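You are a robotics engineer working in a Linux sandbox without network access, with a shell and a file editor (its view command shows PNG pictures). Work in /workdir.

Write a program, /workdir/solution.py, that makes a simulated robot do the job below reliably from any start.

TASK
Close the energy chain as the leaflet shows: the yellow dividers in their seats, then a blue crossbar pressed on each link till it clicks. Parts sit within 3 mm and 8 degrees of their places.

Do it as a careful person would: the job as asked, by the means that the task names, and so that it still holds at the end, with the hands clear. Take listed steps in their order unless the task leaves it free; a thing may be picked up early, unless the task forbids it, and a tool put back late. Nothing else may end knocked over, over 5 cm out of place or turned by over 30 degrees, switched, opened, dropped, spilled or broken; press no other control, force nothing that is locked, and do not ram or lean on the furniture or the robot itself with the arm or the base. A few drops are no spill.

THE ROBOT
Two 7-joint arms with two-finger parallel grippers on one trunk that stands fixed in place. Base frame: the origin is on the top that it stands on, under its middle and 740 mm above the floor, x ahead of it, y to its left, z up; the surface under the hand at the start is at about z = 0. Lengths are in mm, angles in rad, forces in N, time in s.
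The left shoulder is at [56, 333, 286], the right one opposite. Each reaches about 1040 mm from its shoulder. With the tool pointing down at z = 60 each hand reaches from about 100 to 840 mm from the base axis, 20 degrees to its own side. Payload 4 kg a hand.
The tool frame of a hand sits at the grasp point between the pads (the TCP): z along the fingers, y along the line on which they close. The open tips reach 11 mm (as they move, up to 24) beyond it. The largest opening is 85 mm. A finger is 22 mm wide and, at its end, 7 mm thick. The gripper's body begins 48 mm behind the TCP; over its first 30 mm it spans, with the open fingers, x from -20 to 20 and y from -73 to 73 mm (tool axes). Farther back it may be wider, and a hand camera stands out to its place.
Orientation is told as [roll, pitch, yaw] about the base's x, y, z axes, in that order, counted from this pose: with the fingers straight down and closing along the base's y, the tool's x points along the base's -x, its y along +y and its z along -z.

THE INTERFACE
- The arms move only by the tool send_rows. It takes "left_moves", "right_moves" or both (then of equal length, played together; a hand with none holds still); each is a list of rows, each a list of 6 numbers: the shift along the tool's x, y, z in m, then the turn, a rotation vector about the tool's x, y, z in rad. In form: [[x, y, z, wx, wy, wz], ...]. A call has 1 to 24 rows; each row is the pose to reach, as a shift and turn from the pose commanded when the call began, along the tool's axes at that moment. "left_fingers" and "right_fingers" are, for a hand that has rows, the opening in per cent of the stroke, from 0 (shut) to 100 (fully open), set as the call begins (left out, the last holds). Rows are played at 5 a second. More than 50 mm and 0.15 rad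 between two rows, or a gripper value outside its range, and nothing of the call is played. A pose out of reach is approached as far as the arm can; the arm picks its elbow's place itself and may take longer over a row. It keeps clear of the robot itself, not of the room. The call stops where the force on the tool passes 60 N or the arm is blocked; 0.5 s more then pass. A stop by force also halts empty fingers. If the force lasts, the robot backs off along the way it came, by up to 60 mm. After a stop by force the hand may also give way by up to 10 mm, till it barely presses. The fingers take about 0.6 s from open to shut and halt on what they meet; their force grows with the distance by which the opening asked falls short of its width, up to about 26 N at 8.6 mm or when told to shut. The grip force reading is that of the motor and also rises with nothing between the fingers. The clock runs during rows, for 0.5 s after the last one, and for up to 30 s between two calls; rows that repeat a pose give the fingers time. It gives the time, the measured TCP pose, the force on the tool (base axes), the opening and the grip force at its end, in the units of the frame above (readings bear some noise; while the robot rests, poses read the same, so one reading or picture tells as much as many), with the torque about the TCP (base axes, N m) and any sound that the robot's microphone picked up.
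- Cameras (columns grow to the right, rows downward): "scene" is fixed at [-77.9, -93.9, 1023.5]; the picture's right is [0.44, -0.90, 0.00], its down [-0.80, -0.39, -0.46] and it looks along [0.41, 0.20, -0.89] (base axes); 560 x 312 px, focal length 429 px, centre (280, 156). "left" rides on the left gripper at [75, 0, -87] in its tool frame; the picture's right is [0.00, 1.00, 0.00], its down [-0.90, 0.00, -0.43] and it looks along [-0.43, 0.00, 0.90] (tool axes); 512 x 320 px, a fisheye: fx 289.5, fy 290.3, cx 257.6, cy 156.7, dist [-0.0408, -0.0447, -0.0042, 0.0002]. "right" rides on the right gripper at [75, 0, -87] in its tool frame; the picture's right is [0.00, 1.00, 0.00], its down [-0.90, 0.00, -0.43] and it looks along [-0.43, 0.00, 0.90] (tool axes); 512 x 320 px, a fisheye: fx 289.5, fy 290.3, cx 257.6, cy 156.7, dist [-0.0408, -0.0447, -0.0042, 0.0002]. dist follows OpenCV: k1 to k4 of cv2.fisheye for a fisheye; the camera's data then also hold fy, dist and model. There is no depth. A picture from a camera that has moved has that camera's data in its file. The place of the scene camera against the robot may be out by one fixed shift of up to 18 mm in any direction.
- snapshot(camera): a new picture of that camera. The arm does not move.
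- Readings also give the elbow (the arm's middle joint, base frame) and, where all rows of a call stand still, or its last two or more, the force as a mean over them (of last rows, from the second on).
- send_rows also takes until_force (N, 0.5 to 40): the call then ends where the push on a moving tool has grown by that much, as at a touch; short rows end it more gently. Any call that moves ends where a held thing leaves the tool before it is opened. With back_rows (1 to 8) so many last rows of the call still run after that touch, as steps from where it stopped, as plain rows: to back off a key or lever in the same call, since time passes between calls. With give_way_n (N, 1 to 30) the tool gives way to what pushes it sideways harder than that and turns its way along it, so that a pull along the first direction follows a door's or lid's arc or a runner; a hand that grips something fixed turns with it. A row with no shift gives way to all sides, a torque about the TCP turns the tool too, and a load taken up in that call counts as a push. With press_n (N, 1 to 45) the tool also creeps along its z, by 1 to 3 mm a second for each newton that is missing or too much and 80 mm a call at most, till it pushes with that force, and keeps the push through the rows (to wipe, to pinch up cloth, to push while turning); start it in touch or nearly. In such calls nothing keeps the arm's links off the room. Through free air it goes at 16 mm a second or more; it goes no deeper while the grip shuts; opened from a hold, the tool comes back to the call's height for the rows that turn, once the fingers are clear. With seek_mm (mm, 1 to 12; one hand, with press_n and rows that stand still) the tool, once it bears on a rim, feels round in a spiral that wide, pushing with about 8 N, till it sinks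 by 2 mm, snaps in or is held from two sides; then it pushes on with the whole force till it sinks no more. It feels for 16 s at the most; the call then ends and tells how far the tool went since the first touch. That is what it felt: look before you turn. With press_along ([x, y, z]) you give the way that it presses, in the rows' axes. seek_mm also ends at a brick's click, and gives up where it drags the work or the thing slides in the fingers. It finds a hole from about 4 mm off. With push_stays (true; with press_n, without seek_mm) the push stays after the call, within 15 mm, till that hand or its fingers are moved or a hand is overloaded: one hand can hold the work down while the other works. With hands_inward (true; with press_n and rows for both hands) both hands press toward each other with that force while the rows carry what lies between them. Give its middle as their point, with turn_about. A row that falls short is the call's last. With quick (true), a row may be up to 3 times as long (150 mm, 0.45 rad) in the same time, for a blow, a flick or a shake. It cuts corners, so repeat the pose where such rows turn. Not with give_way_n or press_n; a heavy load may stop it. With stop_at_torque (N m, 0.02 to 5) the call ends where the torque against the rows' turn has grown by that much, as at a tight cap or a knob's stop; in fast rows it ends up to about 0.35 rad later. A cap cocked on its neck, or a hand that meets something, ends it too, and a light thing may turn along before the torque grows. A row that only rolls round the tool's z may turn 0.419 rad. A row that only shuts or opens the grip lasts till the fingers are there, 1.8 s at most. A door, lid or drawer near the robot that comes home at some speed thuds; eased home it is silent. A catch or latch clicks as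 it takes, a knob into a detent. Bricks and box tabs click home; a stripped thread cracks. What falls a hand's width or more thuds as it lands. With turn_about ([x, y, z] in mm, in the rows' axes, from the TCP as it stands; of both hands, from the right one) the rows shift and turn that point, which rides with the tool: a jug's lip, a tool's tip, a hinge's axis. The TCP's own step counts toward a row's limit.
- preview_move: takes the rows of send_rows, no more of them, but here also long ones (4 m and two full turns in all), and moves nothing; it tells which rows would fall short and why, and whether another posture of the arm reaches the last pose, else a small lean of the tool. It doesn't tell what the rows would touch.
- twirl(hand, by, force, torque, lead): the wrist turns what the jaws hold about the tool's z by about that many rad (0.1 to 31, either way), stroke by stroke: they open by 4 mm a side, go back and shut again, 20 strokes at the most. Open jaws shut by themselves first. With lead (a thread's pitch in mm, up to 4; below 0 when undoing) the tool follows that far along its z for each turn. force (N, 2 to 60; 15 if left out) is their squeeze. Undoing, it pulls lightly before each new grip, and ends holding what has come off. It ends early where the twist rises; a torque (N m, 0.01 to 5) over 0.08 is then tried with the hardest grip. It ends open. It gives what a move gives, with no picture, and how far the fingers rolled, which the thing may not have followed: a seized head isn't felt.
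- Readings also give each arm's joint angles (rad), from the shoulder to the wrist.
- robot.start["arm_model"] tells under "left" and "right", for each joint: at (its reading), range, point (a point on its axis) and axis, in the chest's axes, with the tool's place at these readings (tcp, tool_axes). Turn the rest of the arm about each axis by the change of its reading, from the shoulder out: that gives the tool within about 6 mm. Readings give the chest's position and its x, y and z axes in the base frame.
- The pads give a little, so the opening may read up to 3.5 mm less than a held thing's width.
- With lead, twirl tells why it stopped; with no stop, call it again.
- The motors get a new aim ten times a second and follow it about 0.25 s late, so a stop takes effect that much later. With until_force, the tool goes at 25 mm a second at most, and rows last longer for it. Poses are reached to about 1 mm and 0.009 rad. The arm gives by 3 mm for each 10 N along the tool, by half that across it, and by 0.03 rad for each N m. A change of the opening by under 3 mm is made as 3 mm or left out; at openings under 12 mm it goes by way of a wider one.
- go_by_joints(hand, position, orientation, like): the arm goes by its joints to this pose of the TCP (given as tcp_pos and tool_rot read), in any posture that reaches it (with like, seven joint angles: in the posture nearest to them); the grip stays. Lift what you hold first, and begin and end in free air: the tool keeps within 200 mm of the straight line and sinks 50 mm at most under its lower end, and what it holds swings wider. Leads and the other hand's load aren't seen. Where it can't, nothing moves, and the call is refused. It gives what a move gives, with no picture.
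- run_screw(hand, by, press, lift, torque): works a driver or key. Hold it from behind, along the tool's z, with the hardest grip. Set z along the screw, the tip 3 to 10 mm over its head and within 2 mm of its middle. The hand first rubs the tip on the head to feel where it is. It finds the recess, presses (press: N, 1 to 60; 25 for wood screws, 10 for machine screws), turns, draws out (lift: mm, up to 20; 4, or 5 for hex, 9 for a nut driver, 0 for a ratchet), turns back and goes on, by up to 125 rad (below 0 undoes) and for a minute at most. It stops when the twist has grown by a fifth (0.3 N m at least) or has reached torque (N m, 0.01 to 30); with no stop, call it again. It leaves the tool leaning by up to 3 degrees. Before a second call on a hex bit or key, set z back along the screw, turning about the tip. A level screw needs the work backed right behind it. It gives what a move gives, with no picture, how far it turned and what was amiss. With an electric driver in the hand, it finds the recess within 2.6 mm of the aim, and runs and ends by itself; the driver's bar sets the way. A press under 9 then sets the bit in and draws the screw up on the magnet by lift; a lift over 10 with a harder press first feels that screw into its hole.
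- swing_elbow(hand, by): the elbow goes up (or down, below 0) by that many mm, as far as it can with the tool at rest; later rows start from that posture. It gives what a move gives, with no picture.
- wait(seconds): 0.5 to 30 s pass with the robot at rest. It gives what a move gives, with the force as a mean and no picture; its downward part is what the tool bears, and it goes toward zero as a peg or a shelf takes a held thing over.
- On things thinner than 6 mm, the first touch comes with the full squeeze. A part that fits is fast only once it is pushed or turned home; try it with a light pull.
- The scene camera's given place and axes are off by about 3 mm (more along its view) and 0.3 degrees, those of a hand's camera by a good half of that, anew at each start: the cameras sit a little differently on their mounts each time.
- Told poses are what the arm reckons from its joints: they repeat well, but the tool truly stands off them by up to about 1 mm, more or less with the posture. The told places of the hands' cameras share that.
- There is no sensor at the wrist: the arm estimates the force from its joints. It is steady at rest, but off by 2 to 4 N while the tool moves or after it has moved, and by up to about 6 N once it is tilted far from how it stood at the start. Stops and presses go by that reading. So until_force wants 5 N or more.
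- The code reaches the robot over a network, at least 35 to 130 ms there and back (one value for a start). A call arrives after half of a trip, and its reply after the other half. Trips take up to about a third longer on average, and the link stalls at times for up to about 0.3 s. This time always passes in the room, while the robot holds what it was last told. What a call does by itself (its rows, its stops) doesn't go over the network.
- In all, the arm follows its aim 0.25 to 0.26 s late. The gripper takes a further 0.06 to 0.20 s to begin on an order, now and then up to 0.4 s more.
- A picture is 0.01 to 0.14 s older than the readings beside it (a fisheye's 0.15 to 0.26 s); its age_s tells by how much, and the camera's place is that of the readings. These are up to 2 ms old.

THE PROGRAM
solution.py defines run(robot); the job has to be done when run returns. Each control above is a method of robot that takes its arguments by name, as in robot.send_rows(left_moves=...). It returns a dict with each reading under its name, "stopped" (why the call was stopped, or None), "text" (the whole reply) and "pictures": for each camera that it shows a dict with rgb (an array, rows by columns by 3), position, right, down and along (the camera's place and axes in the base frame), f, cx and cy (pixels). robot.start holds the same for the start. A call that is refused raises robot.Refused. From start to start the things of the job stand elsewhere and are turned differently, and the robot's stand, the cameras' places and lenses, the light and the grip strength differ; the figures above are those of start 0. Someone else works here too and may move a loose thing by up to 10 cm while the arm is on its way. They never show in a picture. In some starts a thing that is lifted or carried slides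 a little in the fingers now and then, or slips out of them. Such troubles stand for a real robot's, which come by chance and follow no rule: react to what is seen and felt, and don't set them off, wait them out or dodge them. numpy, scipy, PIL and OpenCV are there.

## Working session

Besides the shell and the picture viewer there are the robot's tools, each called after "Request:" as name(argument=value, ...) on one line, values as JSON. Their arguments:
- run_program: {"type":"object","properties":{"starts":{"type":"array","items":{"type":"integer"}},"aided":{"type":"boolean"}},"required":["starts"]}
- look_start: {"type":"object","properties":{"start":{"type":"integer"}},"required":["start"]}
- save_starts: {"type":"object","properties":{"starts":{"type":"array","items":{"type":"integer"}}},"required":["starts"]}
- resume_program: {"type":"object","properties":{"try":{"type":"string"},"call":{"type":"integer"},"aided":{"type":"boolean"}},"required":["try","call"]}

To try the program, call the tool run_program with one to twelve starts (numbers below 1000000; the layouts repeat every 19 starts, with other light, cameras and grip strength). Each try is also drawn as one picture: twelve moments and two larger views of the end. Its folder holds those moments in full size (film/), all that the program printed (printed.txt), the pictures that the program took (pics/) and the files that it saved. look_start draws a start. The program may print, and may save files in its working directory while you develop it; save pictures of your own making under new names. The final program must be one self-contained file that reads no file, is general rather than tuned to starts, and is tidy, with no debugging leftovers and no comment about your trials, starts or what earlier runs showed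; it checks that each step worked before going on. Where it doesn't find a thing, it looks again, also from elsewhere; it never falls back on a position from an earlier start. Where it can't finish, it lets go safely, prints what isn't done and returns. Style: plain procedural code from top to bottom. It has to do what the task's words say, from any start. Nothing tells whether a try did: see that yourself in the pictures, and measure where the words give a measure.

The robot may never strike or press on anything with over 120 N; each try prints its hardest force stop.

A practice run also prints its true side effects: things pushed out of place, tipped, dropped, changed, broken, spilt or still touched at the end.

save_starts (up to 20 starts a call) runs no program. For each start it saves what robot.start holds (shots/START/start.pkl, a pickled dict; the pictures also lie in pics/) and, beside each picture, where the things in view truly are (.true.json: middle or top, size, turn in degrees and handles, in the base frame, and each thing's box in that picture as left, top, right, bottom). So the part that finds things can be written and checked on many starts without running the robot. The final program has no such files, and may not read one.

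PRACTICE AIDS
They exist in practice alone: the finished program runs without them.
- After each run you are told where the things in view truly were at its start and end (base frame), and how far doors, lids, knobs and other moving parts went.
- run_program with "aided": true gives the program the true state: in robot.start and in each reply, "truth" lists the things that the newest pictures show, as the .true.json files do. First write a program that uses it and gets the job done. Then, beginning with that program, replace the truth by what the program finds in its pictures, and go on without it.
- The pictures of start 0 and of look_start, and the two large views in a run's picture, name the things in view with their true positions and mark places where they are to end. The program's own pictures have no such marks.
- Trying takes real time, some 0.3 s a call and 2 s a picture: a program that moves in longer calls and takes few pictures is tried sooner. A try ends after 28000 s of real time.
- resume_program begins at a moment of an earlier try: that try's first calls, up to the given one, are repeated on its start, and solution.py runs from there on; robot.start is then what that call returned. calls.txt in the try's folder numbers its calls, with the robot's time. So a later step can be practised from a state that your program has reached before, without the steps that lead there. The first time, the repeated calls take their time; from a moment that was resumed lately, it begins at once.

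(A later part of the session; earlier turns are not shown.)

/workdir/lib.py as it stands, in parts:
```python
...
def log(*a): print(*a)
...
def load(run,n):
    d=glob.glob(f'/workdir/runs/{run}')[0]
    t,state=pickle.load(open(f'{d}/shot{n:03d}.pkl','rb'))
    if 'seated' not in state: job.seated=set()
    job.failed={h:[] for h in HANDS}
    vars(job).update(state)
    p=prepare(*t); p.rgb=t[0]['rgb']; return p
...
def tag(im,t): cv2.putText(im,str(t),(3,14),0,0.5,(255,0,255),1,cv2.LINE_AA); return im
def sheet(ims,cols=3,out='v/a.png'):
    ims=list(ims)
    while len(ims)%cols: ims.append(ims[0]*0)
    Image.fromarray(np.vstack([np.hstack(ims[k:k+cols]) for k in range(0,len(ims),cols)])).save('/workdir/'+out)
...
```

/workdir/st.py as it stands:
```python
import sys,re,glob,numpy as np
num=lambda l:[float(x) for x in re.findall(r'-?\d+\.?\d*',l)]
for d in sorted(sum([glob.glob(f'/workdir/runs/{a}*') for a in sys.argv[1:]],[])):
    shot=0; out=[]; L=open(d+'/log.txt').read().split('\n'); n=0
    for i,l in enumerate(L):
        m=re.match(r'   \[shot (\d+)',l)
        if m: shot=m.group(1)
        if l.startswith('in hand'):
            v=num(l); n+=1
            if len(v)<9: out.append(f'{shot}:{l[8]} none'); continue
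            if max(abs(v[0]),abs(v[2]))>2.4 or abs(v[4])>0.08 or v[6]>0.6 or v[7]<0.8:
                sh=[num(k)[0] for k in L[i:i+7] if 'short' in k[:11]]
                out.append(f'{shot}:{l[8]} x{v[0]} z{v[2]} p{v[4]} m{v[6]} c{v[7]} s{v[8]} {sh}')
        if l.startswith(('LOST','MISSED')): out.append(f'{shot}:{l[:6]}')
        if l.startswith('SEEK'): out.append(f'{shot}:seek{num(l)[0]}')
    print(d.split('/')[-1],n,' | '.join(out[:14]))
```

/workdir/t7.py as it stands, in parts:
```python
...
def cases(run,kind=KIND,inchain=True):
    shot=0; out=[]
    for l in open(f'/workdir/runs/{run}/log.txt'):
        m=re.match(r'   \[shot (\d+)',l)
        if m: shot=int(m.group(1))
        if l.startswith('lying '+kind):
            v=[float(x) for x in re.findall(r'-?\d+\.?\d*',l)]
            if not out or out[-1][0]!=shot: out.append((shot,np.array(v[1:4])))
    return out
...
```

Request:
run_program(starts=[19,20,21,22,23,24,25,26,27,28,29,30])

```text
start 19: the program ran to its end; ended at 400 s after 300 calls; force stops 0; side effects: none; picture: runs/018_start19/film.png
truly, at the start (base frame, mm): chain divider middle [458.0, 351.0, 15.0], turned -22.0 degrees; chain divider middle [294.0, -155.0, 15.0], turned -103.0 degrees; chain divider middle [198.0, 303.0, 15.0], turned 158.0 degrees; chain divider middle [564.0, -154.0, 15.0], turned 70.0 degrees; chain divider middle [223.0, 376.0, 15.0], turned -116.0 degrees; chain divider middle [513.0, -143.0, 15.0], turned -134.0 degrees; crossbar middle [119.0, 212.0, 8.0], turned -68.0 degrees; crossbar middle [445.0, 204.0, 8.0], turned -78.0 degrees; crossbar middle [420.0, 33.0, 8.0], turned -159.0 degrees; crossbar middle [149.0, 58.0, 8.0], turned -90.0 degrees; crossbar middle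 [167.0, 117.0, 8.0], turned 60.0 degrees; crossbar middle [421.0, -104.0, 8.0], turned -17.0 degrees; cone dish middle [510.0, 526.0, 11.0], turned -90.0 degrees; cone dish middle [375.0, 526.0, 11.0], turned -90.0 degrees; energy chain leaflet middle [629.0, 105.0, 133.0], turned -90.0 degrees; tension spring middle [380.0, -255.0, 12.0], turned -90.0 degrees
truly, at the end (base frame, mm): chain divider middle [323.0, 132.0, 28.0], turned -90.0 degrees; chain divider middle [297.0, 23.0, 28.0], turned -90.0 degrees; chain divider middle [323.0, 22.0, 28.0], turned -90.0 degrees; crossbar middle [310.0, -32.0, 43.0], turned -90.0 degrees; crossbar middle [310.0, 188.0, 43.0], turned -90.0 degrees; crossbar middle [310.0, 243.0, 43.0], turned 90.0 degrees; crossbar middle [310.0, 133.0, 43.0], turned -90.0 degrees; crossbar middle [310.0, 78.0, 43.0], turned -90.0 degrees; crossbar middle [310.0, 23.0, 43.0], turned -90.0 degrees; steel tension disc middle [403.0, -409.0, 38.0], turned -90.0 degrees; steel tension disc middle [403.0, -473.0, 38.0], turned -90.0 degrees; brass tension disc middle [467.0, -409.0, 38.0], turned -90.0 degrees; brass tension disc middle [467.0, -473.0, 38.0], turned -90.0 degrees; tension spring middle [380.0, -310.0, 12.0], turned -90.0 degrees; thread guide bar middle [220.0, 818.0, 18.0], turned -90.0 degrees; tension spring middle [435.0, -310.0, 12.0], turned -90.0 degrees
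Done: six dividers seated, six crossbars clicked on.

start 20: the program ran to its end; ended at 434 s after 316 calls; force stops 0; side effects: none; picture: runs/018_start20/film.png
truly, at the start (base frame, mm): chain divider middle [166.0, 166.0, 15.0], turned 108.0 degrees; chain divider middle [211.0, 211.0, 15.0], turned -158.0 degrees; chain divider middle [401.0, 311.0, 15.0], turned 166.0 degrees; chain divider middle [391.0, -161.0, 15.0], turned -86.0 degrees; chain divider middle [210.0, 284.0, 15.0], turned 121.0 degrees; chain divider middle [316.0, -94.0, 15.0], turned -36.0 degrees; crossbar middle [451.0, 211.0, 8.0], turned -128.0 degrees; crossbar middle [393.0, 447.0, 8.0], turned 149.0 degrees; crossbar middle [463.0, 335.0, 8.0], turned -151.0 degrees; crossbar middle [456.0, 108.0, 8.0], turned -26.0 degrees; crossbar middle [497.0, -87.0, 8.0], turned -120.0 degrees; crossbar middle [128.0, 80.0, 8.0], turned -53.0 degrees; cone dish middle [510.0, 576.0, 11.0], turned -90.0 degrees; energy chain leaflet middle [614.0, 180.0, 133.0], turned -87.0 degrees; tension spring middle [380.0, -205.0, 12.0], turned -90.0 degrees; cone dish middle [375.0, 576.0, 11.0], turned -90.0 degrees
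truly, at the end (base frame, mm): chain divider middle [297.0, 183.0, 28.0], turned 90.0 degrees; chain divider middle [323.0, 293.0, 28.0], turned -90.0 degrees; chain divider middle [323.0, 182.0, 28.0], turned 90.0 degrees; chain divider middle [297.0, 73.0, 28.0], turned -90.0 degrees; chain divider middle [297.0, 293.0, 28.0], turned -90.0 degrees; chain divider middle [323.0, 73.0, 28.0], turned -90.0 degrees; crossbar middle [310.0, 292.0, 43.0], turned -90.0 degrees; crossbar middle [310.0, 128.0, 43.0], turned 90.0 degrees; crossbar middle [310.0, 183.0, 43.0], turned -90.0 degrees; crossbar middle [310.0, 238.0, 43.0], turned 90.0 degrees; crossbar middle [310.0, 18.0, 43.0], turned -90.0 degrees; crossbar middle [310.0, 73.0, 43.0], turned -90.0 degrees; steel tension disc middle [403.0, -423.0, 38.0], turned -90.0 degrees; steel tension disc middle [403.0, -359.0, 38.0], turned -90.0 degrees; brass tension disc middle [467.0, -423.0, 38.0], turned -90.0 degrees; brass tension disc middle [467.0, -359.0, 38.0], turned -90.0 degrees
Done: six dividers seated, six crossbars clicked on.

start 21: the program ran to its end; ended at 419 s after 300 calls; force stops 0; side effects: none; picture: runs/018_start21/film.png
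truly, at the start (base frame, mm): chain divider middle [548.0, 529.0, 15.0], turned 10.0 degrees; chain divider middle [366.0, -71.0, 15.0], turned 86.0 degrees; chain divider middle [515.0, 486.0, 15.0], turned -84.0 degrees; chain divider middle [212.0, -32.0, 15.0], turned -149.0 degrees; chain divider middle [410.0, 362.0, 15.0], turned -174.0 degrees; chain divider middle [419.0, 68.0, 15.0], turned 98.0 degrees; crossbar middle [411.0, 450.0, 8.0], turned 170.0 degrees; crossbar middle [96.0, 460.0, 8.0], turned 175.0 degrees; crossbar middle [195.0, 365.0, 8.0], turned -116.0 degrees; crossbar middle [342.0, 543.0, 8.0], turned -163.0 degrees; crossbar middle [119.0, 180.0, 8.0], turned 9.0 degrees; crossbar middle [191.0, 193.0, 8.0], turned 25.0 degrees; cone dish middle [375.0, 676.0, 11.0], turned -90.0 degrees; cone dish middle [510.0, 676.0, 11.0], turned -90.0 degrees; thumb nut middle [475.0, 783.0, 10.0], turned -90.0 degrees; cone dish middle [240.0, 676.0, 11.0], turned -90.0 degrees
truly, at the end (base frame, mm): chain divider middle [323.0, 172.0, 28.0], turned -90.0 degrees; chain divider middle [297.0, 172.0, 28.0], turned 90.0 degrees; chain divider middle [297.0, 393.0, 28.0], turned -90.0 degrees; chain divider middle [297.0, 283.0, 28.0], turned -90.0 degrees; chain divider middle [323.0, 392.0, 28.0], turned 90.0 degrees; chain divider middle [323.0, 282.0, 28.0], turned 90.0 degrees; crossbar middle [310.0, 392.0, 43.0], turned 90.0 degrees; crossbar middle [310.0, 118.0, 43.0], turned 90.0 degrees; crossbar middle [310.0, 282.0, 43.0], turned -90.0 degrees; crossbar middle [310.0, 337.0, 43.0], turned -90.0 degrees; crossbar middle [310.0, 172.0, 43.0], turned -90.0 degrees; crossbar middle [310.0, 227.0, 43.0], turned -90.0 degrees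; steel tension disc middle [403.0, -323.0, 38.0], turned -90.0 degrees; brass tension disc middle [467.0, -323.0, 38.0], turned -90.0 degrees; steel tension disc middle [403.0, -259.0, 38.0], turned -90.0 degrees; peg board middle [435.0, -355.0, 22.0], turned -90.0 degrees
Done: six dividers seated, six crossbars clicked on.

start 22: the program ran to its end; ended at 381 s after 290 calls; force stops 0; side effects: none; picture: runs/018_start22/film.png
truly, at the start (base frame, mm): chain divider middle [133.0, 124.0, 15.0], turned 47.0 degrees; chain divider middle [440.0, -8.0, 15.0], turned 33.0 degrees; chain divider middle [415.0, 400.0, 15.0], turned -23.0 degrees; chain divider middle [245.0, -193.0, 15.0], turned 149.0 degrees; chain divider middle [129.0, 166.0, 15.0], turned -143.0 degrees; chain divider middle [66.0, -61.0, 15.0], turned -78.0 degrees; crossbar middle [286.0, 374.0, 8.0], turned 165.0 degrees; crossbar middle [403.0, 270.0, 8.0], turned 54.0 degrees; crossbar middle [421.0, 165.0, 8.0], turned -116.0 degrees; crossbar middle [397.0, 63.0, 8.0], turned 68.0 degrees; crossbar middle [384.0, -88.0, 8.0], turned 5.0 degrees; crossbar middle [426.0, -177.0, 8.0], turned 107.0 degrees; cone dish middle [460.0, 526.0, 11.0], turned -90.0 degrees; cone dish middle [325.0, 526.0, 11.0], turned -90.0 degrees; thumb nut middle [425.0, 633.0, 10.0], turned -90.0 degrees; thumb nut middle [425.0, 693.0, 10.0], turned -90.0 degrees
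truly, at the end (base frame, mm): chain divider middle [247.0, 243.0, 28.0], turned 90.0 degrees; chain divider middle [246.0, 132.0, 28.0], turned 90.0 degrees; chain divider middle [273.0, 132.0, 28.0], turned -90.0 degrees; chain divider middle [247.0, 22.0, 28.0], turned 90.0 degrees; chain divider middle [273.0, 243.0, 28.0], turned -90.0 degrees; chain divider middle [273.0, 22.0, 28.0], turned -90.0 degrees; crossbar middle [260.0, 188.0, 43.0], turned 90.0 degrees; crossbar middle [260.0, -32.0, 43.0], turned 90.0 degrees; crossbar middle [260.0, 133.0, 43.0], turned -90.0 degrees; crossbar middle [260.0, 78.0, 43.0], turned 90.0 degrees; crossbar middle [260.0, 23.0, 43.0], turned 90.0 degrees; crossbar middle [260.0, 243.0, 43.0], turned 90.0 degrees; steel tension disc middle [353.0, -409.0, 38.0], turned -90.0 degrees; brass tension disc middle [417.0, -409.0, 38.0], turned -90.0 degrees; steel tension disc middle [353.0, -473.0, 38.0], turned -90.0 degrees; brass tension disc middle [417.0, -473.0, 38.0], turned -90.0 degrees
Done: six dividers seated, six crossbars clicked on.

start 23: the program ran to its end; ended at 676 s after 438 calls; force stops 0; side effects: none; picture: runs/018_start23/film.png
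truly, at the start (base frame, mm): chain divider middle [143.0, 314.0, 15.0], turned -61.0 degrees; chain divider middle [410.0, 175.0, 15.0], turned 60.0 degrees; chain divider middle [410.0, 607.0, 15.0], turned -37.0 degrees; chain divider middle [415.0, 249.0, 15.0], turned -151.0 degrees; chain divider middle [180.0, 612.0, 15.0], turned -115.0 degrees; chain divider middle [346.0, 26.0, 15.0], turned 50.0 degrees; crossbar middle [113.0, 545.0, 8.0], turned 116.0 degrees; crossbar middle [468.0, 397.0, 8.0], turned 11.0 degrees; crossbar middle [191.0, 487.0, 8.0], turned -169.0 degrees; crossbar middle [466.0, 302.0, 8.0], turned -82.0 degrees; crossbar middle [97.0, 226.0, 8.0], turned -94.0 degrees; crossbar middle [407.0, 62.0, 8.0], turned 165.0 degrees; tension spring middle [380.0, -5.0, 12.0], turned -90.0 degrees; tension spring middle [435.0, -5.0, 12.0], turned -90.0 degrees; spacer bush middle [310.0, -5.0, 8.0], turned -90.0 degrees; tension spring middle [380.0, -60.0, 12.0], turned -90.0 degrees
truly, at the end (base frame, mm): chain divider middle [297.0, 383.0, 28.0], turned 90.0 degrees; chain divider middle [323.0, 272.0, 28.0], turned 90.0 degrees; chain divider middle [297.0, 493.0, 28.0], turned 90.0 degrees; chain divider middle [323.0, 493.0, 28.0], turned -90.0 degrees; chain divider middle [323.0, 383.0, 28.0], turned 90.0 degrees; chain divider middle [297.0, 272.0, 28.0], turned 90.0 degrees; crossbar middle [310.0, 437.0, 43.0], turned 90.0 degrees; crossbar middle [310.0, 382.0, 43.0], turned -90.0 degrees; crossbar middle [310.0, 492.0, 43.0], turned 90.0 degrees; crossbar middle [310.0, 328.0, 43.0], turned -90.0 degrees; crossbar middle [310.0, 272.0, 43.0], turned 90.0 degrees; crossbar middle [310.0, 217.0, 43.0], turned 90.0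 degrees; cone dish middle [240.0, 776.0, 11.0], turned -90.0 degrees; steel tension disc middle [403.0, -223.0, 38.0], turned -90.0 degrees; brass tension disc middle [467.0, -223.0, 38.0], turned -90.0 degrees; peg board middle [435.0, -255.0, 22.0], turned -90.0 degrees
Done: six dividers seated, six crossbars clicked on.

start 24: the program ran to its end; ended at 413 s after 290 calls; force stops 0; side effects: none; picture: runs/018_start24/film.png
truly, at the start (base frame, mm): chain divider middle [92.0, 256.0, 15.0], turned 137.0 degrees; chain divider middle [101.0, 3.0, 15.0], turned -5.0 degrees; chain divider middle [144.0, 34.0, 15.0], turned 106.0 degrees; chain divider middle [238.0, -152.0, 15.0], turned 73.0 degrees; chain divider middle [410.0, 201.0, 15.0], turned 1.0 degrees; chain divider middle [456.0, 74.0, 15.0], turned 28.0 degrees; crossbar middle [400.0, 253.0, 8.0], turned -87.0 degrees; crossbar middle [100.0, 110.0, 8.0], turned -116.0 degrees; crossbar middle [397.0, 142.0, 8.0], turned 89.0 degrees; crossbar middle [301.0, 359.0, 8.0], turned -144.0 degrees; crossbar middle [394.0, 308.0, 8.0], turned -83.0 degrees; crossbar middle [387.0, 50.0, 8.0], turned -40.0 degrees; energy chain leaflet middle [579.0, 105.0, 133.0], turned -90.0 degrees; thumb nut middle [425.0, 633.0, 10.0], turned -90.0 degrees; cone dish middle [460.0, 526.0, 11.0], turned -90.0 degrees; thumb nut middle [425.0, 693.0, 10.0], turned -90.0 degrees
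truly, at the end (base frame, mm): chain divider middle [273.0, 133.0, 28.0], turned -90.0 degrees; chain divider middle [247.0, 243.0, 28.0], turned -90.0 degrees; chain divider middle [273.0, 23.0, 28.0], turned -90.0 degrees; chain divider middle [273.0, 243.0, 28.0], turned 90.0 degrees; chain divider middle [247.0, 133.0, 28.0], turned -90.0 degrees; crossbar middle [260.0, 77.0, 43.0], turned -90.0 degrees; crossbar middle [260.0, 22.0, 43.0], turned 90.0 degrees; crossbar middle [260.0, 132.0, 43.0], turned 90.0 degrees; crossbar middle [260.0, 187.0, 43.0], turned -90.0 degrees; crossbar middle [260.0, -33.0, 43.0], turned -90.0 degrees; crossbar middle [260.0, 242.0, 43.0], turned 90.0 degrees; steel tension disc middle [353.0, -409.0, 38.0], turned -90.0 degrees; brass tension disc middle [417.0, -409.0, 38.0], turned -90.0 degrees; steel tension disc middle [353.0, -473.0, 38.0], turned -90.0 degrees; brass tension disc middle [417.0, -473.0, 38.0], turned -90.0 degrees; thread guide bar middle [170.0, 818.0, 18.0], turned -90.0 degrees
Done: six dividers seated, six crossbars clicked on.

start 25: the program ran to its end; ended at 387 s after 292 calls; force stops 0; side effects: none; picture: runs/018_start25/film.png
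truly, at the start (base frame, mm): chain divider middle [220.0, 106.0, 15.0], turned 27.0 degrees; chain divider middle [443.0, 28.0, 15.0], turned -38.0 degrees; chain divider middle [421.0, 243.0, 15.0], turned 18.0 degrees; chain divider middle [406.0, -95.0, 15.0], turned 34.0 degrees; chain divider middle [182.0, 240.0, 15.0], turned 140.0 degrees; chain divider middle [187.0, -37.0, 15.0], turned -108.0 degrees; crossbar middle [152.0, 108.0, 8.0], turned -52.0 degrees; crossbar middle [442.0, 86.0, 8.0], turned 118.0 degrees; crossbar middle [476.0, 198.0, 8.0], turned -30.0 degrees; crossbar middle [432.0, 366.0, 8.0], turned 74.0 degrees; crossbar middle [391.0, -167.0, 8.0], turned -165.0 degrees; crossbar middle [142.0, -95.0, 8.0], turned -124.0 degrees; cone dish middle [375.0, 526.0, 11.0], turned -90.0 degrees; cone dish middle [510.0, 526.0, 11.0], turned -90.0 degrees; tension spring middle [380.0, -255.0, 12.0], turned -90.0 degrees; energy chain leaflet middle [629.0, 105.0, 133.0], turned -90.0 degrees
truly, at the end (base frame, mm): chain divider middle [323.0, 133.0, 28.0], turned 90.0 degrees; chain divider middle [323.0, 22.0, 28.0], turned -90.0 degrees; chain divider middle [296.0, 242.0, 28.0], turned 90.0 degrees; chain divider middle [297.0, 23.0, 28.0], turned 90.0 degrees; chain divider middle [323.0, 242.0, 28.0], turned -90.0 degrees; chain divider middle [297.0, 133.0, 28.0], turned -90.0 degrees; crossbar middle [310.0, 23.0, 43.0], turned -90.0 degrees; crossbar middle [310.0, 78.0, 43.0], turned 90.0 degrees; crossbar middle [310.0, 133.0, 43.0], turned 90.0 degrees; crossbar middle [310.0, 188.0, 43.0], turned 90.0 degrees; crossbar middle [310.0, -32.0, 43.0], turned -90.0 degrees; crossbar middle [310.0, 243.0, 43.0], turned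 -90.0 degrees; steel tension disc middle [403.0, -409.0, 38.0], turned -90.0 degrees; steel tension disc middle [403.0, -473.0, 38.0], turned -90.0 degrees; brass tension disc middle [467.0, -409.0, 38.0], turned -90.0 degrees; brass tension disc middle [467.0, -473.0, 38.0], turned -90.0 degrees
Done: six dividers seated, six crossbars clicked on.

start 26: the program ran to its end; ended at 496 s after 355 calls; force stops 0; side effects: none; picture: runs/018_start26/film.png
truly, at the start (base frame, mm): chain divider middle [92.0, 685.0, 15.0], turned 0.0 degrees; chain divider middle [124.0, 438.0, 15.0], turned 62.0 degrees; chain divider middle [303.0, 719.0, 15.0], turned 149.0 degrees; chain divider middle [325.0, 199.0, 15.0], turned 108.0 degrees; chain divider middle [114.0, 611.0, 15.0], turned -67.0 degrees; chain divider middle [164.0, 149.0, 15.0], turned -38.0 degrees; crossbar middle [530.0, 714.0, 8.0], turned 77.0 degrees; crossbar middle [416.0, 684.0, 8.0], turned 68.0 degrees; crossbar middle [446.0, 525.0, 8.0], turned -74.0 degrees; crossbar middle [167.0, 529.0, 8.0], turned 109.0 degrees; crossbar middle [483.0, 183.0, 8.0], turned 32.0 degrees; crossbar middle [455.0, 430.0, 8.0], turned 114.0 degrees; steel tension disc middle [403.0, -59.0, 38.0], turned -90.0 degrees; tension spring middle [380.0, 95.0, 12.0], turned -90.0 degrees; tension spring middle [380.0, 40.0, 12.0], turned -90.0 degrees; tension spring middle [435.0, 95.0, 12.0], turned -90.0 degrees
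truly, at the end (base frame, mm): chain divider middle [323.0, 372.0, 28.0], turned -90.0 degrees; chain divider middle [297.0, 483.0, 28.0], turned 90.0 degrees; chain divider middle [297.0, 592.0, 28.0], turned -90.0 degrees; chain divider middle [323.0, 593.0, 28.0], turned -90.0 degrees; chain divider middle [323.0, 483.0, 28.0], turned -90.0 degrees; chain divider middle [297.0, 373.0, 28.0], turned 90.0 degrees; crossbar middle [310.0, 318.0, 43.0], turned -90.0 degrees; crossbar middle [310.0, 537.0, 43.0], turned 90.0 degrees; crossbar middle [310.0, 428.0, 43.0], turned -90.0 degrees; crossbar middle [310.0, 482.0, 43.0], turned -90.0 degrees; crossbar middle [310.0, 372.0, 43.0], turned 90.0 degrees; crossbar middle [310.0, 592.0, 43.0], turned 90.0 degrees; cone dish middle [240.0, 876.0, 11.0], turned -90.0 degrees; steel tension disc middle [403.0, -123.0, 38.0], turned -90.0 degrees; peg board middle [435.0, -155.0, 22.0], turned -90.0 degrees; brass tension disc middle [467.0, -123.0, 38.0], turned -90.0 degrees
Done: six dividers seated, six crossbars clicked on.

start 27: the program ran to its end; ended at 511 s after 335 calls; force stops 0; side effects: none; picture: runs/018_start27/film.png
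truly, at the start (base frame, mm): chain divider middle [325.0, 316.0, 15.0], turned 138.0 degrees; chain divider middle [345.0, 21.0, 15.0], turned 143.0 degrees; chain divider middle [327.0, 398.0, 15.0], turned 86.0 degrees; chain divider middle [290.0, 192.0, 15.0], turned -101.0 degrees; chain divider middle [276.0, 385.0, 15.0], turned -173.0 degrees; chain divider middle [49.0, -85.0, 15.0], turned -22.0 degrees; crossbar middle [94.0, 158.0, 8.0], turned 116.0 degrees; crossbar middle [54.0, 237.0, 8.0], turned 127.0 degrees; crossbar middle [179.0, 419.0, 8.0], turned 96.0 degrees; crossbar middle [347.0, 129.0, 8.0], turned -78.0 degrees; crossbar middle [356.0, 72.0, 8.0], turned -72.0 degrees; crossbar middle [349.0, -122.0, 8.0], turned 136.0 degrees; cone dish middle [410.0, 576.0, 11.0], turned -90.0 degrees; thumb nut middle [375.0, 683.0, 10.0], turned -90.0 degrees; cone dish middle [275.0, 576.0, 11.0], turned -90.0 degrees; thumb nut middle [375.0, 743.0, 10.0], turned -90.0 degrees
truly, at the end (base frame, mm): chain divider middle [223.0, 72.0, 28.0], turned 90.0 degrees; chain divider middle [197.0, 293.0, 28.0], turned 90.0 degrees; chain divider middle [197.0, 72.0, 28.0], turned 90.0 degrees; chain divider middle [223.0, 293.0, 28.0], turned -90.0 degrees; chain divider middle [223.0, 182.0, 28.0], turned 90.0 degrees; chain divider middle [196.0, 182.0, 28.0], turned -90.0 degrees; crossbar middle [210.0, 293.0, 43.0], turned 90.0 degrees; crossbar middle [210.0, 183.0, 43.0], turned 90.0 degrees; crossbar middle [210.0, 238.0, 43.0], turned 90.0 degrees; crossbar middle [210.0, 128.0, 43.0], turned 90.0 degrees; crossbar middle [210.0, 73.0, 43.0], turned 90.0 degrees; crossbar middle [210.0, 18.0, 43.0], turned 90.0 degrees; thread tension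 leaflet middle [529.0, -455.0, 133.0], turned -90.0 degrees; brass tension disc middle [367.0, -423.0, 38.0], turned -90.0 degrees; brass tension disc middle [367.0, -359.0, 38.0], turned -90.0 degrees; steel tension disc middle [303.0, -423.0, 38.0], turned -90.0 degrees
Done: six dividers seated, six crossbars clicked on.

start 28: the program ran to its end; ended at 470 s after 320 calls; force stops 0; side effects: none; picture: runs/018_start28/film.png
truly, at the start (base frame, mm): chain divider middle [343.0, 268.0, 15.0], turned -105.0 degrees; chain divider middle [78.0, -39.0, 15.0], turned -27.0 degrees; chain divider middle [166.0, 291.0, 15.0], turned -73.0 degrees; chain divider middle [240.0, -86.0, 15.0], turned 124.0 degrees; chain divider middle [408.0, 246.0, 15.0], turned 140.0 degrees; chain divider middle [177.0, 162.0, 15.0], turned 104.0 degrees; crossbar middle [441.0, 362.0, 8.0], turned 37.0 degrees; crossbar middle [367.0, 390.0, 8.0], turned -178.0 degrees; crossbar middle [415.0, 148.0, 8.0], turned -49.0 degrees; crossbar middle [114.0, 29.0, 8.0], turned -140.0 degrees; crossbar middle [307.0, -108.0, 8.0], turned -40.0 degrees; crossbar middle [413.0, 53.0, 8.0], turned 101.0 degrees; cone dish middle [460.0, 576.0, 11.0], turned -90.0 degrees; energy chain leaflet middle [574.0, 69.0, 133.0], turned -91.0 degrees; cone dish middle [325.0, 576.0, 11.0], turned -90.0 degrees; thumb nut middle [425.0, 683.0, 10.0], turned -90.0 degrees
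truly, at the end (base frame, mm): chain divider middle [273.0, 293.0, 28.0], turned -90.0 degrees; chain divider middle [247.0, 73.0, 28.0], turned 90.0 degrees; chain divider middle [247.0, 292.0, 28.0], turned -90.0 degrees; chain divider middle [247.0, 183.0, 28.0], turned 90.0 degrees; chain divider middle [273.0, 72.0, 28.0], turned 90.0 degrees; chain divider middle [273.0, 183.0, 28.0], turned 90.0 degrees; crossbar middle [260.0, 128.0, 43.0], turned 90.0 degrees; crossbar middle [260.0, 183.0, 43.0], turned -90.0 degrees; crossbar middle [260.0, 238.0, 43.0], turned 90.0 degrees; crossbar middle [260.0, 73.0, 43.0], turned -90.0 degrees; crossbar middle [260.0, 18.0, 43.0], turned 90.0 degrees; crossbar middle [260.0, 293.0, 43.0], turned -90.0 degrees; steel tension disc middle [353.0, -423.0, 38.0], turned -90.0 degrees; brass tension disc middle [417.0, -423.0, 38.0], turned -90.0 degrees; steel tension disc middle [353.0, -359.0, 38.0], turned -90.0 degrees; brass tension disc middle [417.0, -359.0, 38.0], turned -90.0 degrees
Done: six dividers seated, six crossbars clicked on.

start 29: the program ran to its end; ended at 481 s after 345 calls; force stops 0; side effects: none; picture: runs/018_start29/film.png
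truly, at the start (base frame, mm): chain divider middle [176.0, 41.0, 15.0], turned 96.0 degrees; chain divider middle [196.0, -39.0, 15.0], turned 94.0 degrees; chain divider middle [229.0, 96.0, 15.0], turned 34.0 degrees; chain divider middle [429.0, 140.0, 15.0], turned -125.0 degrees; chain divider middle [217.0, 383.0, 15.0], turned -67.0 degrees; chain divider middle [535.0, -188.0, 15.0], turned -110.0 degrees; crossbar middle [170.0, 206.0, 8.0], turned 151.0 degrees; crossbar middle [346.0, 359.0, 8.0], turned 27.0 degrees; crossbar middle [467.0, 350.0, 8.0], turned -44.0 degrees; crossbar middle [466.0, -110.0, 8.0], turned 138.0 degrees; crossbar middle [461.0, 61.0, 8.0], turned -87.0 degrees; crossbar middle [437.0, 219.0, 8.0], turned 31.0 degrees; cone dish middle [510.0, 526.0, 11.0], turned -90.0 degrees; cone dish middle [375.0, 526.0, 11.0], turned -90.0 degrees; thumb nut middle [475.0, 633.0, 10.0], turned -90.0 degrees; tension spring middle [435.0, -255.0, 12.0], turned -90.0 degrees
truly, at the end (base frame, mm): chain divider middle [296.0, 132.0, 28.0], turned 90.0 degrees; chain divider middle [323.0, 22.0, 28.0], turned 90.0 degrees; chain divider middle [324.0, 133.0, 28.0], turned 90.0 degrees; chain divider middle [323.0, 243.0, 28.0], turned -90.0 degrees; chain divider middle [297.0, 243.0, 28.0], turned -89.0 degrees; chain divider middle [297.0, 23.0, 28.0], turned -90.0 degrees; crossbar middle [310.0, 78.0, 43.0], turned -90.0 degrees; crossbar middle [310.0, 188.0, 43.0], turned 90.0 degrees; crossbar middle [310.0, -32.0, 43.0], turned -90.0 degrees; crossbar middle [310.0, 23.0, 43.0], turned 90.0 degrees; crossbar middle [310.0, 243.0, 43.0], turned -90.0 degrees; crossbar middle [310.0, 133.0, 43.0], turned 90.0 degrees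; steel tension disc middle [403.0, -409.0, 38.0], turned -90.0 degrees; steel tension disc middle [403.0, -473.0, 38.0], turned -90.0 degrees; brass tension disc middle [467.0, -409.0, 38.0], turned -90.0 degrees; brass tension disc middle [467.0, -473.0, 38.0], turned -90.0 degrees
Done: six dividers seated, six crossbars clicked on.

start 30: the program ran to its end; ended at 431 s after 303 calls; force stops 0; side effects: none; picture: runs/018_start30/film.png
truly, at the start (base frame, mm): chain divider middle [199.0, 348.0, 15.0], turned -15.0 degrees; chain divider middle [151.0, -64.0, 15.0], turned 170.0 degrees; chain divider middle [183.0, 451.0, 15.0], turned -19.0 degrees; chain divider middle [419.0, 82.0, 15.0], turned -133.0 degrees; chain divider middle [507.0, 534.0, 15.0], turned 53.0 degrees; chain divider middle [215.0, 94.0, 15.0], turned -79.0 degrees; crossbar middle [460.0, 320.0, 8.0], turned 167.0 degrees; crossbar middle [414.0, 422.0, 8.0], turned 164.0 degrees; crossbar middle [126.0, 466.0, 8.0], turned -154.0 degrees; crossbar middle [466.0, 176.0, 8.0], turned -96.0 degrees; crossbar middle [182.0, 194.0, 8.0], turned -14.0 degrees; crossbar middle [269.0, -52.0, 8.0], turned -117.0 degrees; tension spring middle [380.0, -105.0, 12.0], turned -90.0 degrees; tension spring middle [435.0, -105.0, 12.0], turned -90.0 degrees; spacer bush middle [310.0, -105.0, 8.0], turned -90.0 degrees; spacer bush middle [255.0, -105.0, 8.0], turned -90.0 degrees
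truly, at the end (base frame, mm): chain divider middle [323.0, 283.0, 28.0], turned 90.0 degrees; chain divider middle [297.0, 172.0, 28.0], turned 90.0 degrees; chain divider middle [297.0, 393.0, 28.0], turned 90.0 degrees; chain divider middle [323.0, 393.0, 28.0], turned -90.0 degrees; chain divider middle [297.0, 283.0, 28.0], turned -90.0 degrees; crossbar middle [310.0, 283.0, 43.0], turned -90.0 degrees; crossbar middle [310.0, 338.0, 43.0], turned 90.0 degrees; crossbar middle [310.0, 118.0, 43.0], turned 90.0 degrees; crossbar middle [310.0, 393.0, 43.0], turned -90.0 degrees; crossbar middle [310.0, 228.0, 43.0], turned -90.0 degrees; crossbar middle [310.0, 173.0, 43.0], turned 90.0 degrees; steel tension disc middle [403.0, -323.0, 38.0], turned -90.0 degrees; brass tension disc middle [467.0, -323.0, 38.0], turned -90.0 degrees; steel tension disc middle [403.0, -259.0, 38.0], turned -90.0 degrees; peg board middle [435.0, -355.0, 22.0], turned -90.0 degrees; brass tension disc middle [467.0, -259.0, 38.0], turned -90.0 degrees
Done: six dividers seated, six crossbars clicked on.
```

```bash
cd /workdir; python3 ev2.py $(ls runs | grep ^018) | cut -c1-170 | grep -v -E "c(0|10) w(4|20) seat rel ok( ok)*( P-?[01]/1)?$" | grep -v "^$"; grep -c preview runs/018*/log.txt | tr '\n' ' '; python3 st.py 018 | tail -30
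```

```text
== 018_start19
  @45 c(166,117,0 r0.0 p-0.0) R lean-0.0 sk0.0 th20 c0 w20 seat seek6 rel ok P-1/1
== 018_start20
  @36 c(450,211,-0 r0.0 p-0.0) R lean-0.0 sk0.0 th20 c0 w0 MISS(z-0.2 w0 up0)
  @43 c(455,106,-0 r0.1 p0.0) L lean-0.0 sk0.0 th20 c0 w20 seat seek-1 rel ok P-0/1
== 018_start21
  @35 c(411,450,0 r0.0 p-0.0) L lean-0.0 sk0.0 th20 c0 w20 seat seek2 rel ok P-0/1
== 018_start22
  @21 d(440,-8,-0 r0.0 p-0.0) L lean-0.0 sk0.0 th4 c0 w4 seat seek2 rel ok
== 018_start23
  @38 c(469,396,-0 r0.0 p-0.0) L lean0.4 sk0.0 th20 c55
  @39 c(469,396,-1 r0.0 p-0.0) L lean-0.1 sk0.0 th20 c55
  @40 c(469,395,-1 r0.0 p-0.0) L lean1.0 sk0.0 th20 c65 w20 put(z8 r0.0 p-0.2) rel
  @48 c(466,301,-0 r0.0 p-0.0) L lean0.1 sk0.0 th20 c15 gone
  @52 c(467,300,-1 r-0.1 p0.0) L lean-0.0 sk0.0 th20 c15 w20 put(z-1 r0.0 p-0.0) rel
  @57 c(425,425,-1 r0.1 p0.0) L lean-0.0 sk0.0 th20 c0
  @66 c(408,61,-0 r0.0 p-0.0) none DRAG bad@69(n260 m1.6 c0.5)
  @69 c(397,72,-1 r0.1 p-0.0) R lean0.1 sk0.0 th20 c65 w0 MISS(z-0.5 w0 up3) bad@73(n48 m1.6 c0.5)
  @73 c(398,73,-0 r0.1 p-0.0) none DRAG
== 018_start24
  @12 d(140,39,-0 r0.0 p-0.0) R lean0.1 sk0.0 th4 c0
  @19 d(456,74,-0 r0.0 p-0.0) R lean-0.0 sk0.0 th4 c0
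== 018_start25
  @12 d(422,242,-0 r0.0 p-0.0) R lean-0.0 sk0.0 th4 c0 w4 seat seek2 rel ok
== 018_start26
  @24 d(162,150,0 r0.0 p-0.0) L lean0.1 sk0.0 th4 c0 w4 seat LOST s
  @31 d(306,247,6 r1.7 p-0.1) L lean-0.7 sk0.0 th18 c15 w18 put(z9 r0.2 p-0.0) rel
  @48 c(418,684,-0 r0.0 p-0.0) L lean-0.0 sk0.0 th20 c0 w20 seat seek2 rel ok P-0/1
  @51 c(138,521,-0 r0.0 p-0.0) L lean-0.3 sk0.0 th20 c0 gone
== 018_start27
  @12 d(48,-86,0 r0.0 p-0.0) R lean0.6 sk0.0 th4 c0
  @43 c(54,236,0 r0.0 p-0.0) R lean-0.3 sk0.0 th20 c0 w20 seat seat put(z0 r0.0 p-0.0) rel
== 018_start28
  @24 d(77,-38,-0 r0.0 p-0.0) R lean-0.2 sk0.0 th4 c15 w4 put(z-1 r0.0 p-0.0) rel
== 018_start29
  @12 d(218,380,-0 r0.0 p-0.0) R lean0.1 sk0.0 th4 c0 w4 seat seek2 rel ok
  @18 d(177,39,-0 r0.0 p-0.0) R lean-0.0 sk0.0 th4 c0 w4 seat seek1 rel ok
  @45 c(170,205,-0 r0.0 p-0.0) R lean-0.0 sk0.0 th20 c0 gone
  @49 c(136,253,-1 r0.0 p-0.0) R lean-0.5 sk0.0 th20 c0
  @49 c(136,253,-1 r0.0 p-0.0) R lean0.6 sk0.0 th20 c0 w20 seat seat put(z-1 r0.0 p-0.0) put(z-1 r0.0 p-0.0) put(z-1 r0.0 p-0.0) put(z-1 r0.0 p-0.0) put(z-1 r0.0 p-0.0) p
== 018_start30
  @20 d(214,96,-0 r0.0 p-0.0) R lean-0.0 sk0.0 th4 c0 w4 seat seek1 rel ok
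  @41 c(459,321,-0 r0.0 p-0.0) L lean-0.0 sk0.0 th20 c0 w20 seat seek-0 rel ok P-0/1
runs/018_start19/log.txt:0 runs/018_start20/log.txt:0 runs/018_start21/log.txt:0 runs/018_start22/log.txt:0 runs/018_start23/log.txt:16 runs/018_start24/log.txt:0 runs/018_start25/log.txt:0 runs/018_start26/log.txt:0 runs/018_start27/log.txt:0 runs/018_start28/log.txt:0 runs/018_start29/log.txt:4 runs/018_start30/log.txt:0 018_start19 13 47:seek6.33 | 48:c x3.69 z0.44 p-0.13 m0.21 c1.0 s0.83 [0.22]
018_start20 12 37:MISSED | 45:seek-0.79
018_start21 12 37:c x-15.46 z3.88 p-0.26 m0.97 c0.62 s0.81 [2.37, 2.37] | 37:seek2.37 | 40:c x-11.36 z4.68 p-0.18 m0.64 c0.67 s0.8 [0.3]
018_start22 12 23:seek2.2
018_start23 14 70:MISSED
018_start24 12 15:d none
018_start25 12 14:seek1.93
018_start26 13 25:LOST d | 33:d x3.05 z-0.28 p-0.06 m0.47 c1.0 s0.64 [-2.96] | 50:c x-1.34 z0.45 p-0.13 m0.76 c0.98 s0.84 [2.08, 2.18] | 50:seek2.18
018_start27 13 39:c x-2.54 z-0.53 p-0.02 m0.21 c1.0 s0.87 [0.51]
018_start28 13 14:d none | 26:d none
018_start29 12 14:seek2.41 | 20:seek0.92
018_start30 12 13:d x-3.22 z0.63 p-0.01 m0.26 c1.0 s0.58 [1.11] | 22:seek0.89 | 43:c x-2.47 z0.22 p-0.05 m0.2 c0.97 s0.84 [3.76, -0.44] | 43:seek-0.44
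```

```bash
cd /workdir && cat > t10.py <<'E'
# the pictures of the divider check and the last crossbar picture of each run
from lib import *
import re
ims=[]
for run in sys.argv[1:]:
    L=open(f'runs/{run}/log.txt').read(); last=len(glob.glob(f'runs/{run}/shot*.pkl'))-1
    n=int(re.findall(r'\[shot (\d+)\]',L[:L.index('grip crossbar')])[-1])
    for k in (n-4,n-2,n,last): ims.append(tag(cv2.resize(load(run,k).rgb,None,fx=.7,fy=.7,interpolation=cv2.INTER_AREA),run[4:]+' '+str(k)))
sheet(ims,4)
E
python3 t10.py 018_start19 018_start24 018_start30
```

```text
(no output)
```

View /workdir/v/a.png

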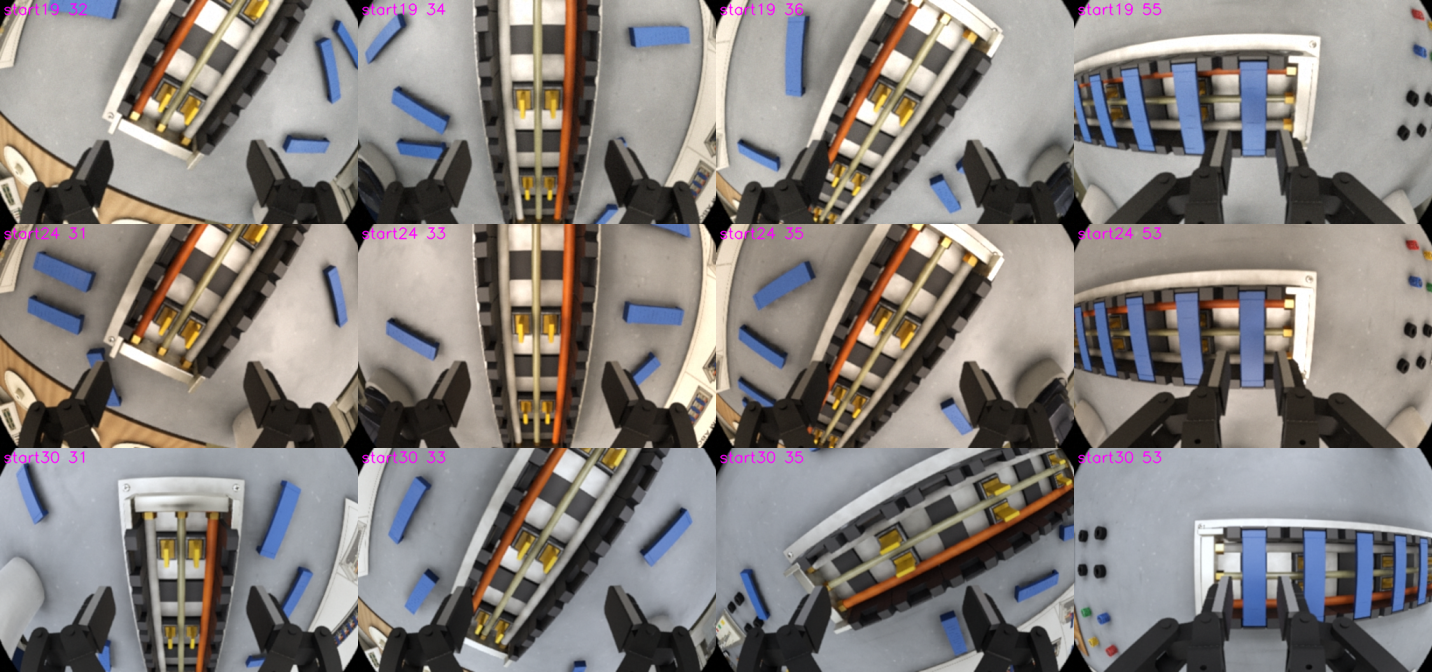

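```bash
cd /workdir && grep -A14 "^chain" runs/018_start23/log.txt | cut -c1-330; awk '/shot 38\]/,/shot 41\]/' runs/018_start23/log.txt | cut -c1-250 | grep -v "^sits" | head -24;  echo; awk '/shot 49\]/,/shot 52\]/' runs/018_start29/log.txt | cut -c1-250 | head -40
```

```text
chain {'right': ([311.95, 355.98,  -0.25,  -0.  ,   0.03,   0.2 ,  -0.51,  -0.  ,   0.  ,  -0.  ]), 'left': ([312.71, 352.73,  -0.39,   0.  ,  -0.  ,  -0.01,  -1.77,  -0.  ,   0.  ,   0.  ])} [([534., 351.,   0.]), ([ 540., -249.,    0.]), ([447.  , 222.  ,  -0.16])]

divider [182.84 608.7    1.03] m0.30 c0.86 
divider [413.74 604.46  -0.59] m0.47 c0.96 
crossbar [117.02 542.79   0.45] m0.36 c0.99 
divider [438.61 -62.86   2.12] m0.59 c0.90 
divider [347.13  26.23   0.87] m0.36 c0.99 
divider [412.86 177.21   1.07] m0.30 c0.98 
divider [417.83 249.7   -2.69] m0.26 c0.98 
divider [143.77 315.15   2.14] m0.36 c0.99 
crossbar [409.11  62.91   1.31] m0.26 c1.00 
crossbar [ 99.14 227.21   3.07] m0.39 c0.98 
crossbar [470.3  303.28   0.14] m0.12 c1.00 
crossbar [471.41 398.14   1.77] m0.39 c1.00 
crossbar [193.62 484.95   1.76] m0.46 c1.00
   [shot 38] left call 194 cpu 17.47
   #195 send l t=269.6 n=3 {'fingers': 0} [311.1 436.7 122.8] [-0.0, 0.0, 3.14] F [1.2 0.5 2.1] w 0.0 35.1  
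   #196 send l t=270.8 n=3  [309.9 435.8  81.6] [0.01, -0.0, 3.14] F [0.7 0.3 2.3] w 0.0 35.8  
   #197 send l t=272.6 n=6 {'press_n': 30} [311.1 436.7  73.9] [-0.0, 0.0, 3.14] F [-2.2  0.9 30.4] w 0.0 34.0  ['heard: snap']
pressed -0.01 1
   #198 send l t=273.8 n=3  [310.3 435.8 109.7] [0.0, -0.0, 3.14] F [1.2 0.1 1.1] w 0.0 34.9  
grip crossbar [468.91 396.35  -0.44   0.    -0.     1.76] left [30.37  0.    0.38  1.76] 0.0 (20., 35., 55.) 168.65
   #200 send l t=282.7 n=17 {'fingers': 41} [458.4 453.3  75.5] [-0.0, 0.39, 1.76] F [ 1.  -0.1  3.4] w 34.7 0.1  
   [shot 39] left call 201 cpu 22.47
close look crossbar False [[([ 0.53, -0.14, -0.15,  0.  ,  0.  , -3.14]), 0.14, 1.0, 0.8]]
grip crossbar [469.44 396.21  -0.59   0.    -0.     1.76] left [33.57  0.   -0.1  -1.38] 0.0 (20., 35., 55.) 145.86
   #203 send l t=292.0 n=20 {'fingers': 41} [466.8 524.2 111. ] [-0.01, 0.07, -2.5] F [1.4 0.8 3.2] w 34.7 0.1  
   #204 send l t=295.2 n=13 {'fingers': 41} [460.1 447.9  78.7] [0.0, -0.11, -1.39] F [ 1.1 -0.3  1.4] w 34.7 0.1  
   [shot 40] left call 205 cpu 26.92
close look crossbar False [[([-0.06, -0.96,  0.  ,  0.  ,  0.  , -0.  ]), 0.22, 1.0, 0.8]]
grip crossbar [469.38 395.25  -0.59   0.    -0.     1.76] left [23.59  0.    1.01  1.76] 0.0 (20., 26., 65.) 291.67
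   #207 send l t=304.1 n=20 {'fingers': 31} [458.4 450.  109.3] [0.0, 0.45, -2.96] F [0.7 0.  3.4] w 25.9 0.1  
   #208 send l t=308.9 n=21 {'fingers': 31} [458.7 454.6  68.5] [0.0, 1.01, 1.76] F [-0.8  0.3  2. ] w 25.9 0.1  
   [shot 41] left call 209 cpu 30.94

   [shot 49] right call 243 cpu 22.38
lying crossbar 1910 [133.56 247.24  11.98] [([136.39, 253.05,  -0.54,   0.04,  -0.  ,  -2.11]), 0.48, 1.0, 0.96]
grip crossbar [136.39 253.05  -0.54   0.04  -0.    -2.11] right [31.12 -0.05 -0.45  1.05] 0.0 (20., 35., 0.) 47.1
   preview right right hand would fall short: row 22, 23, 24 (row 22: the arm would meet the robot's body; short by 14.0 mm and 0.087 rad; no clear posture reaches the last pose from here; it does with the tool turned by [-0.07, 0.244, 0.07] rad abou
   preview right right hand would fall short: row 21, 22, 23, 24 (row 21: the arm would meet the robot's body; short by 14.0 mm and 0.087 rad; no clear posture reaches the last pose from here; it does with the tool turned by [-0.07, 0.244, 0.07] rad 
   preview right right hand would fall short: row 22, 23, 24 (row 22: the arm would meet the robot's body; short by 20.0 mm and 0.0 rad; no clear posture reaches the last pose from here; it does with the tool turned by [-0.07, 0.244, 0.07] rad about 
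   preview right right hand would fall short: row 21, 22, 23, 24 (row 21: the arm would meet the other arm; short by 27.0 mm and 0.0 rad; no clear posture reaches the last pose from here; it does with the tool turned by [-0.07, 0.244, 0.07] rad about
grip crossbar [136.39 253.05  -0.54   0.04  -0.    -2.11] right [30.07  0.05  0.6  -2.09] 0.0 (20., 35., 0.) 62.54
   #249 send r t=335.7 n=20 {'fingers': 41} [141.6 230.7 110.6] [0.05, 0.56, -2.16] F [ 1.  -3.4 -0.5] w 35.6 0.1  
   #250 send r t=338.0 n=4 {'fingers': 41} [126.6 243.1  74.7] [0.05, 0.6, -2.08] F [ 0.4 -3.5  0.8] w 35.6 0.2  
   [shot 50] right call 251 cpu 24.95
close look crossbar True [[([ 0.87, -0.12,  0.  ,  0.  ,  0.  ,  0.  ]), 0.19, 1.0, 1.0], [([0., 0., 0., 0., 0., 0.]), 0.48, 1.0, 0.96]]
   #252 send r t=340.5 n=2  [127.7 242.1  55.1] [0.05, 0.59, -2.09] F [ 1.3 -3.4  0.7] w 35.6 0.1  
   #253 send r t=342.3 n=5 {'l_force': 8} [129.3 242.2  29.6] [0.04, 0.6, -2.09] F [ 0.  -3.2  1.5] w 35.6 0.1  
   #254 send r t=343.8 n=3 {'fingers': 0} [129.3 242.2  29.6] [0.04, 0.6, -2.08] F [ 0.8 -2.8  0.6] w 20.0 35.6  
closed 20.0 [0.14 0.07 0.66]
   #255 send r t=345.4 n=5  [127.5 242.7  75.2] [0.05, 0.6, -2.08] F [ 0.5 -2.4 -1.7] w 20.0 35.5  
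place True [310.54  75.71  34.84   0.    -0.     3.14] 15.98
place True [310.54  75.71  34.84   0.    -0.    -0.  ] 16.36
place False [195.56 103.27  -0.66   0.    -0.    -1.57] 32.99
place False [145.56 103.29  -0.66   0.    -0.    -0.79] 35.42
place False [195.6  173.27  -0.66   0.    -0.    -0.  ] 36.32
place False [195.6  173.27  -0.66   0.    -0.    -1.57] 36.36
place False [145.6  173.29  -0.66   0.    -0.    -0.  ] 36.73
place False [195.63 243.27  -0.66   0.    -0.    -1.57] 36.93
place False [195.56 103.27  -0.66   0.    -0.    -0.  ] 36.95
place False [195.6  173.27  -0.66   0.    -0.     3.14] 36.96
place False [195.63 243.27  -0.66   0.    -0.    -0.  ] 37.21
place False [195.56 103.27  -0.66   0.    -0.     3.14] 37.48
   #256 send r t=353.6 n=9 {'l_force': 8} [127.2 242.4  29.9] [0.05, 0.6, -2.08] F [ 3.4 -2.7  1.6] w 20.0 36.2  
release crossbar [127.2  242.4   29.9    0.05   0.6   -2.08] 20.0
   #257 send r t=355.0 n=3 {'fingers': 31} [127.1 242.3  29.8] [0.05, 0.6, -2.08] F [ 3.5 -2.9  1. ] w 26.0 0.0  
   #258 send r t=356.5 n=5  [125.7 243.3  74.7] [0.05, 0.6, -2.08] F [ 1.4 -2.8 -0.9] w 26.0 0.2  
   #260 send r t=358.6 n=6 {'fingers': 100} [ 96.5 186.4 196. ] [-0.0, 0.4, -2.1] F [ 1.6 -2.2 -0.2] w 85.2 0.0  
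   [shot 51] right call 261 cpu 30.88
   #263 send r t=362.8 n=17 {'fingers': 100} [248.3 254.5 175.3] [0.01, -0.6, -3.14] F [ 0.8 -1.  -1.5] w 85.2 0.1  
   [shot 52] right call 264 cpu 31.05
```

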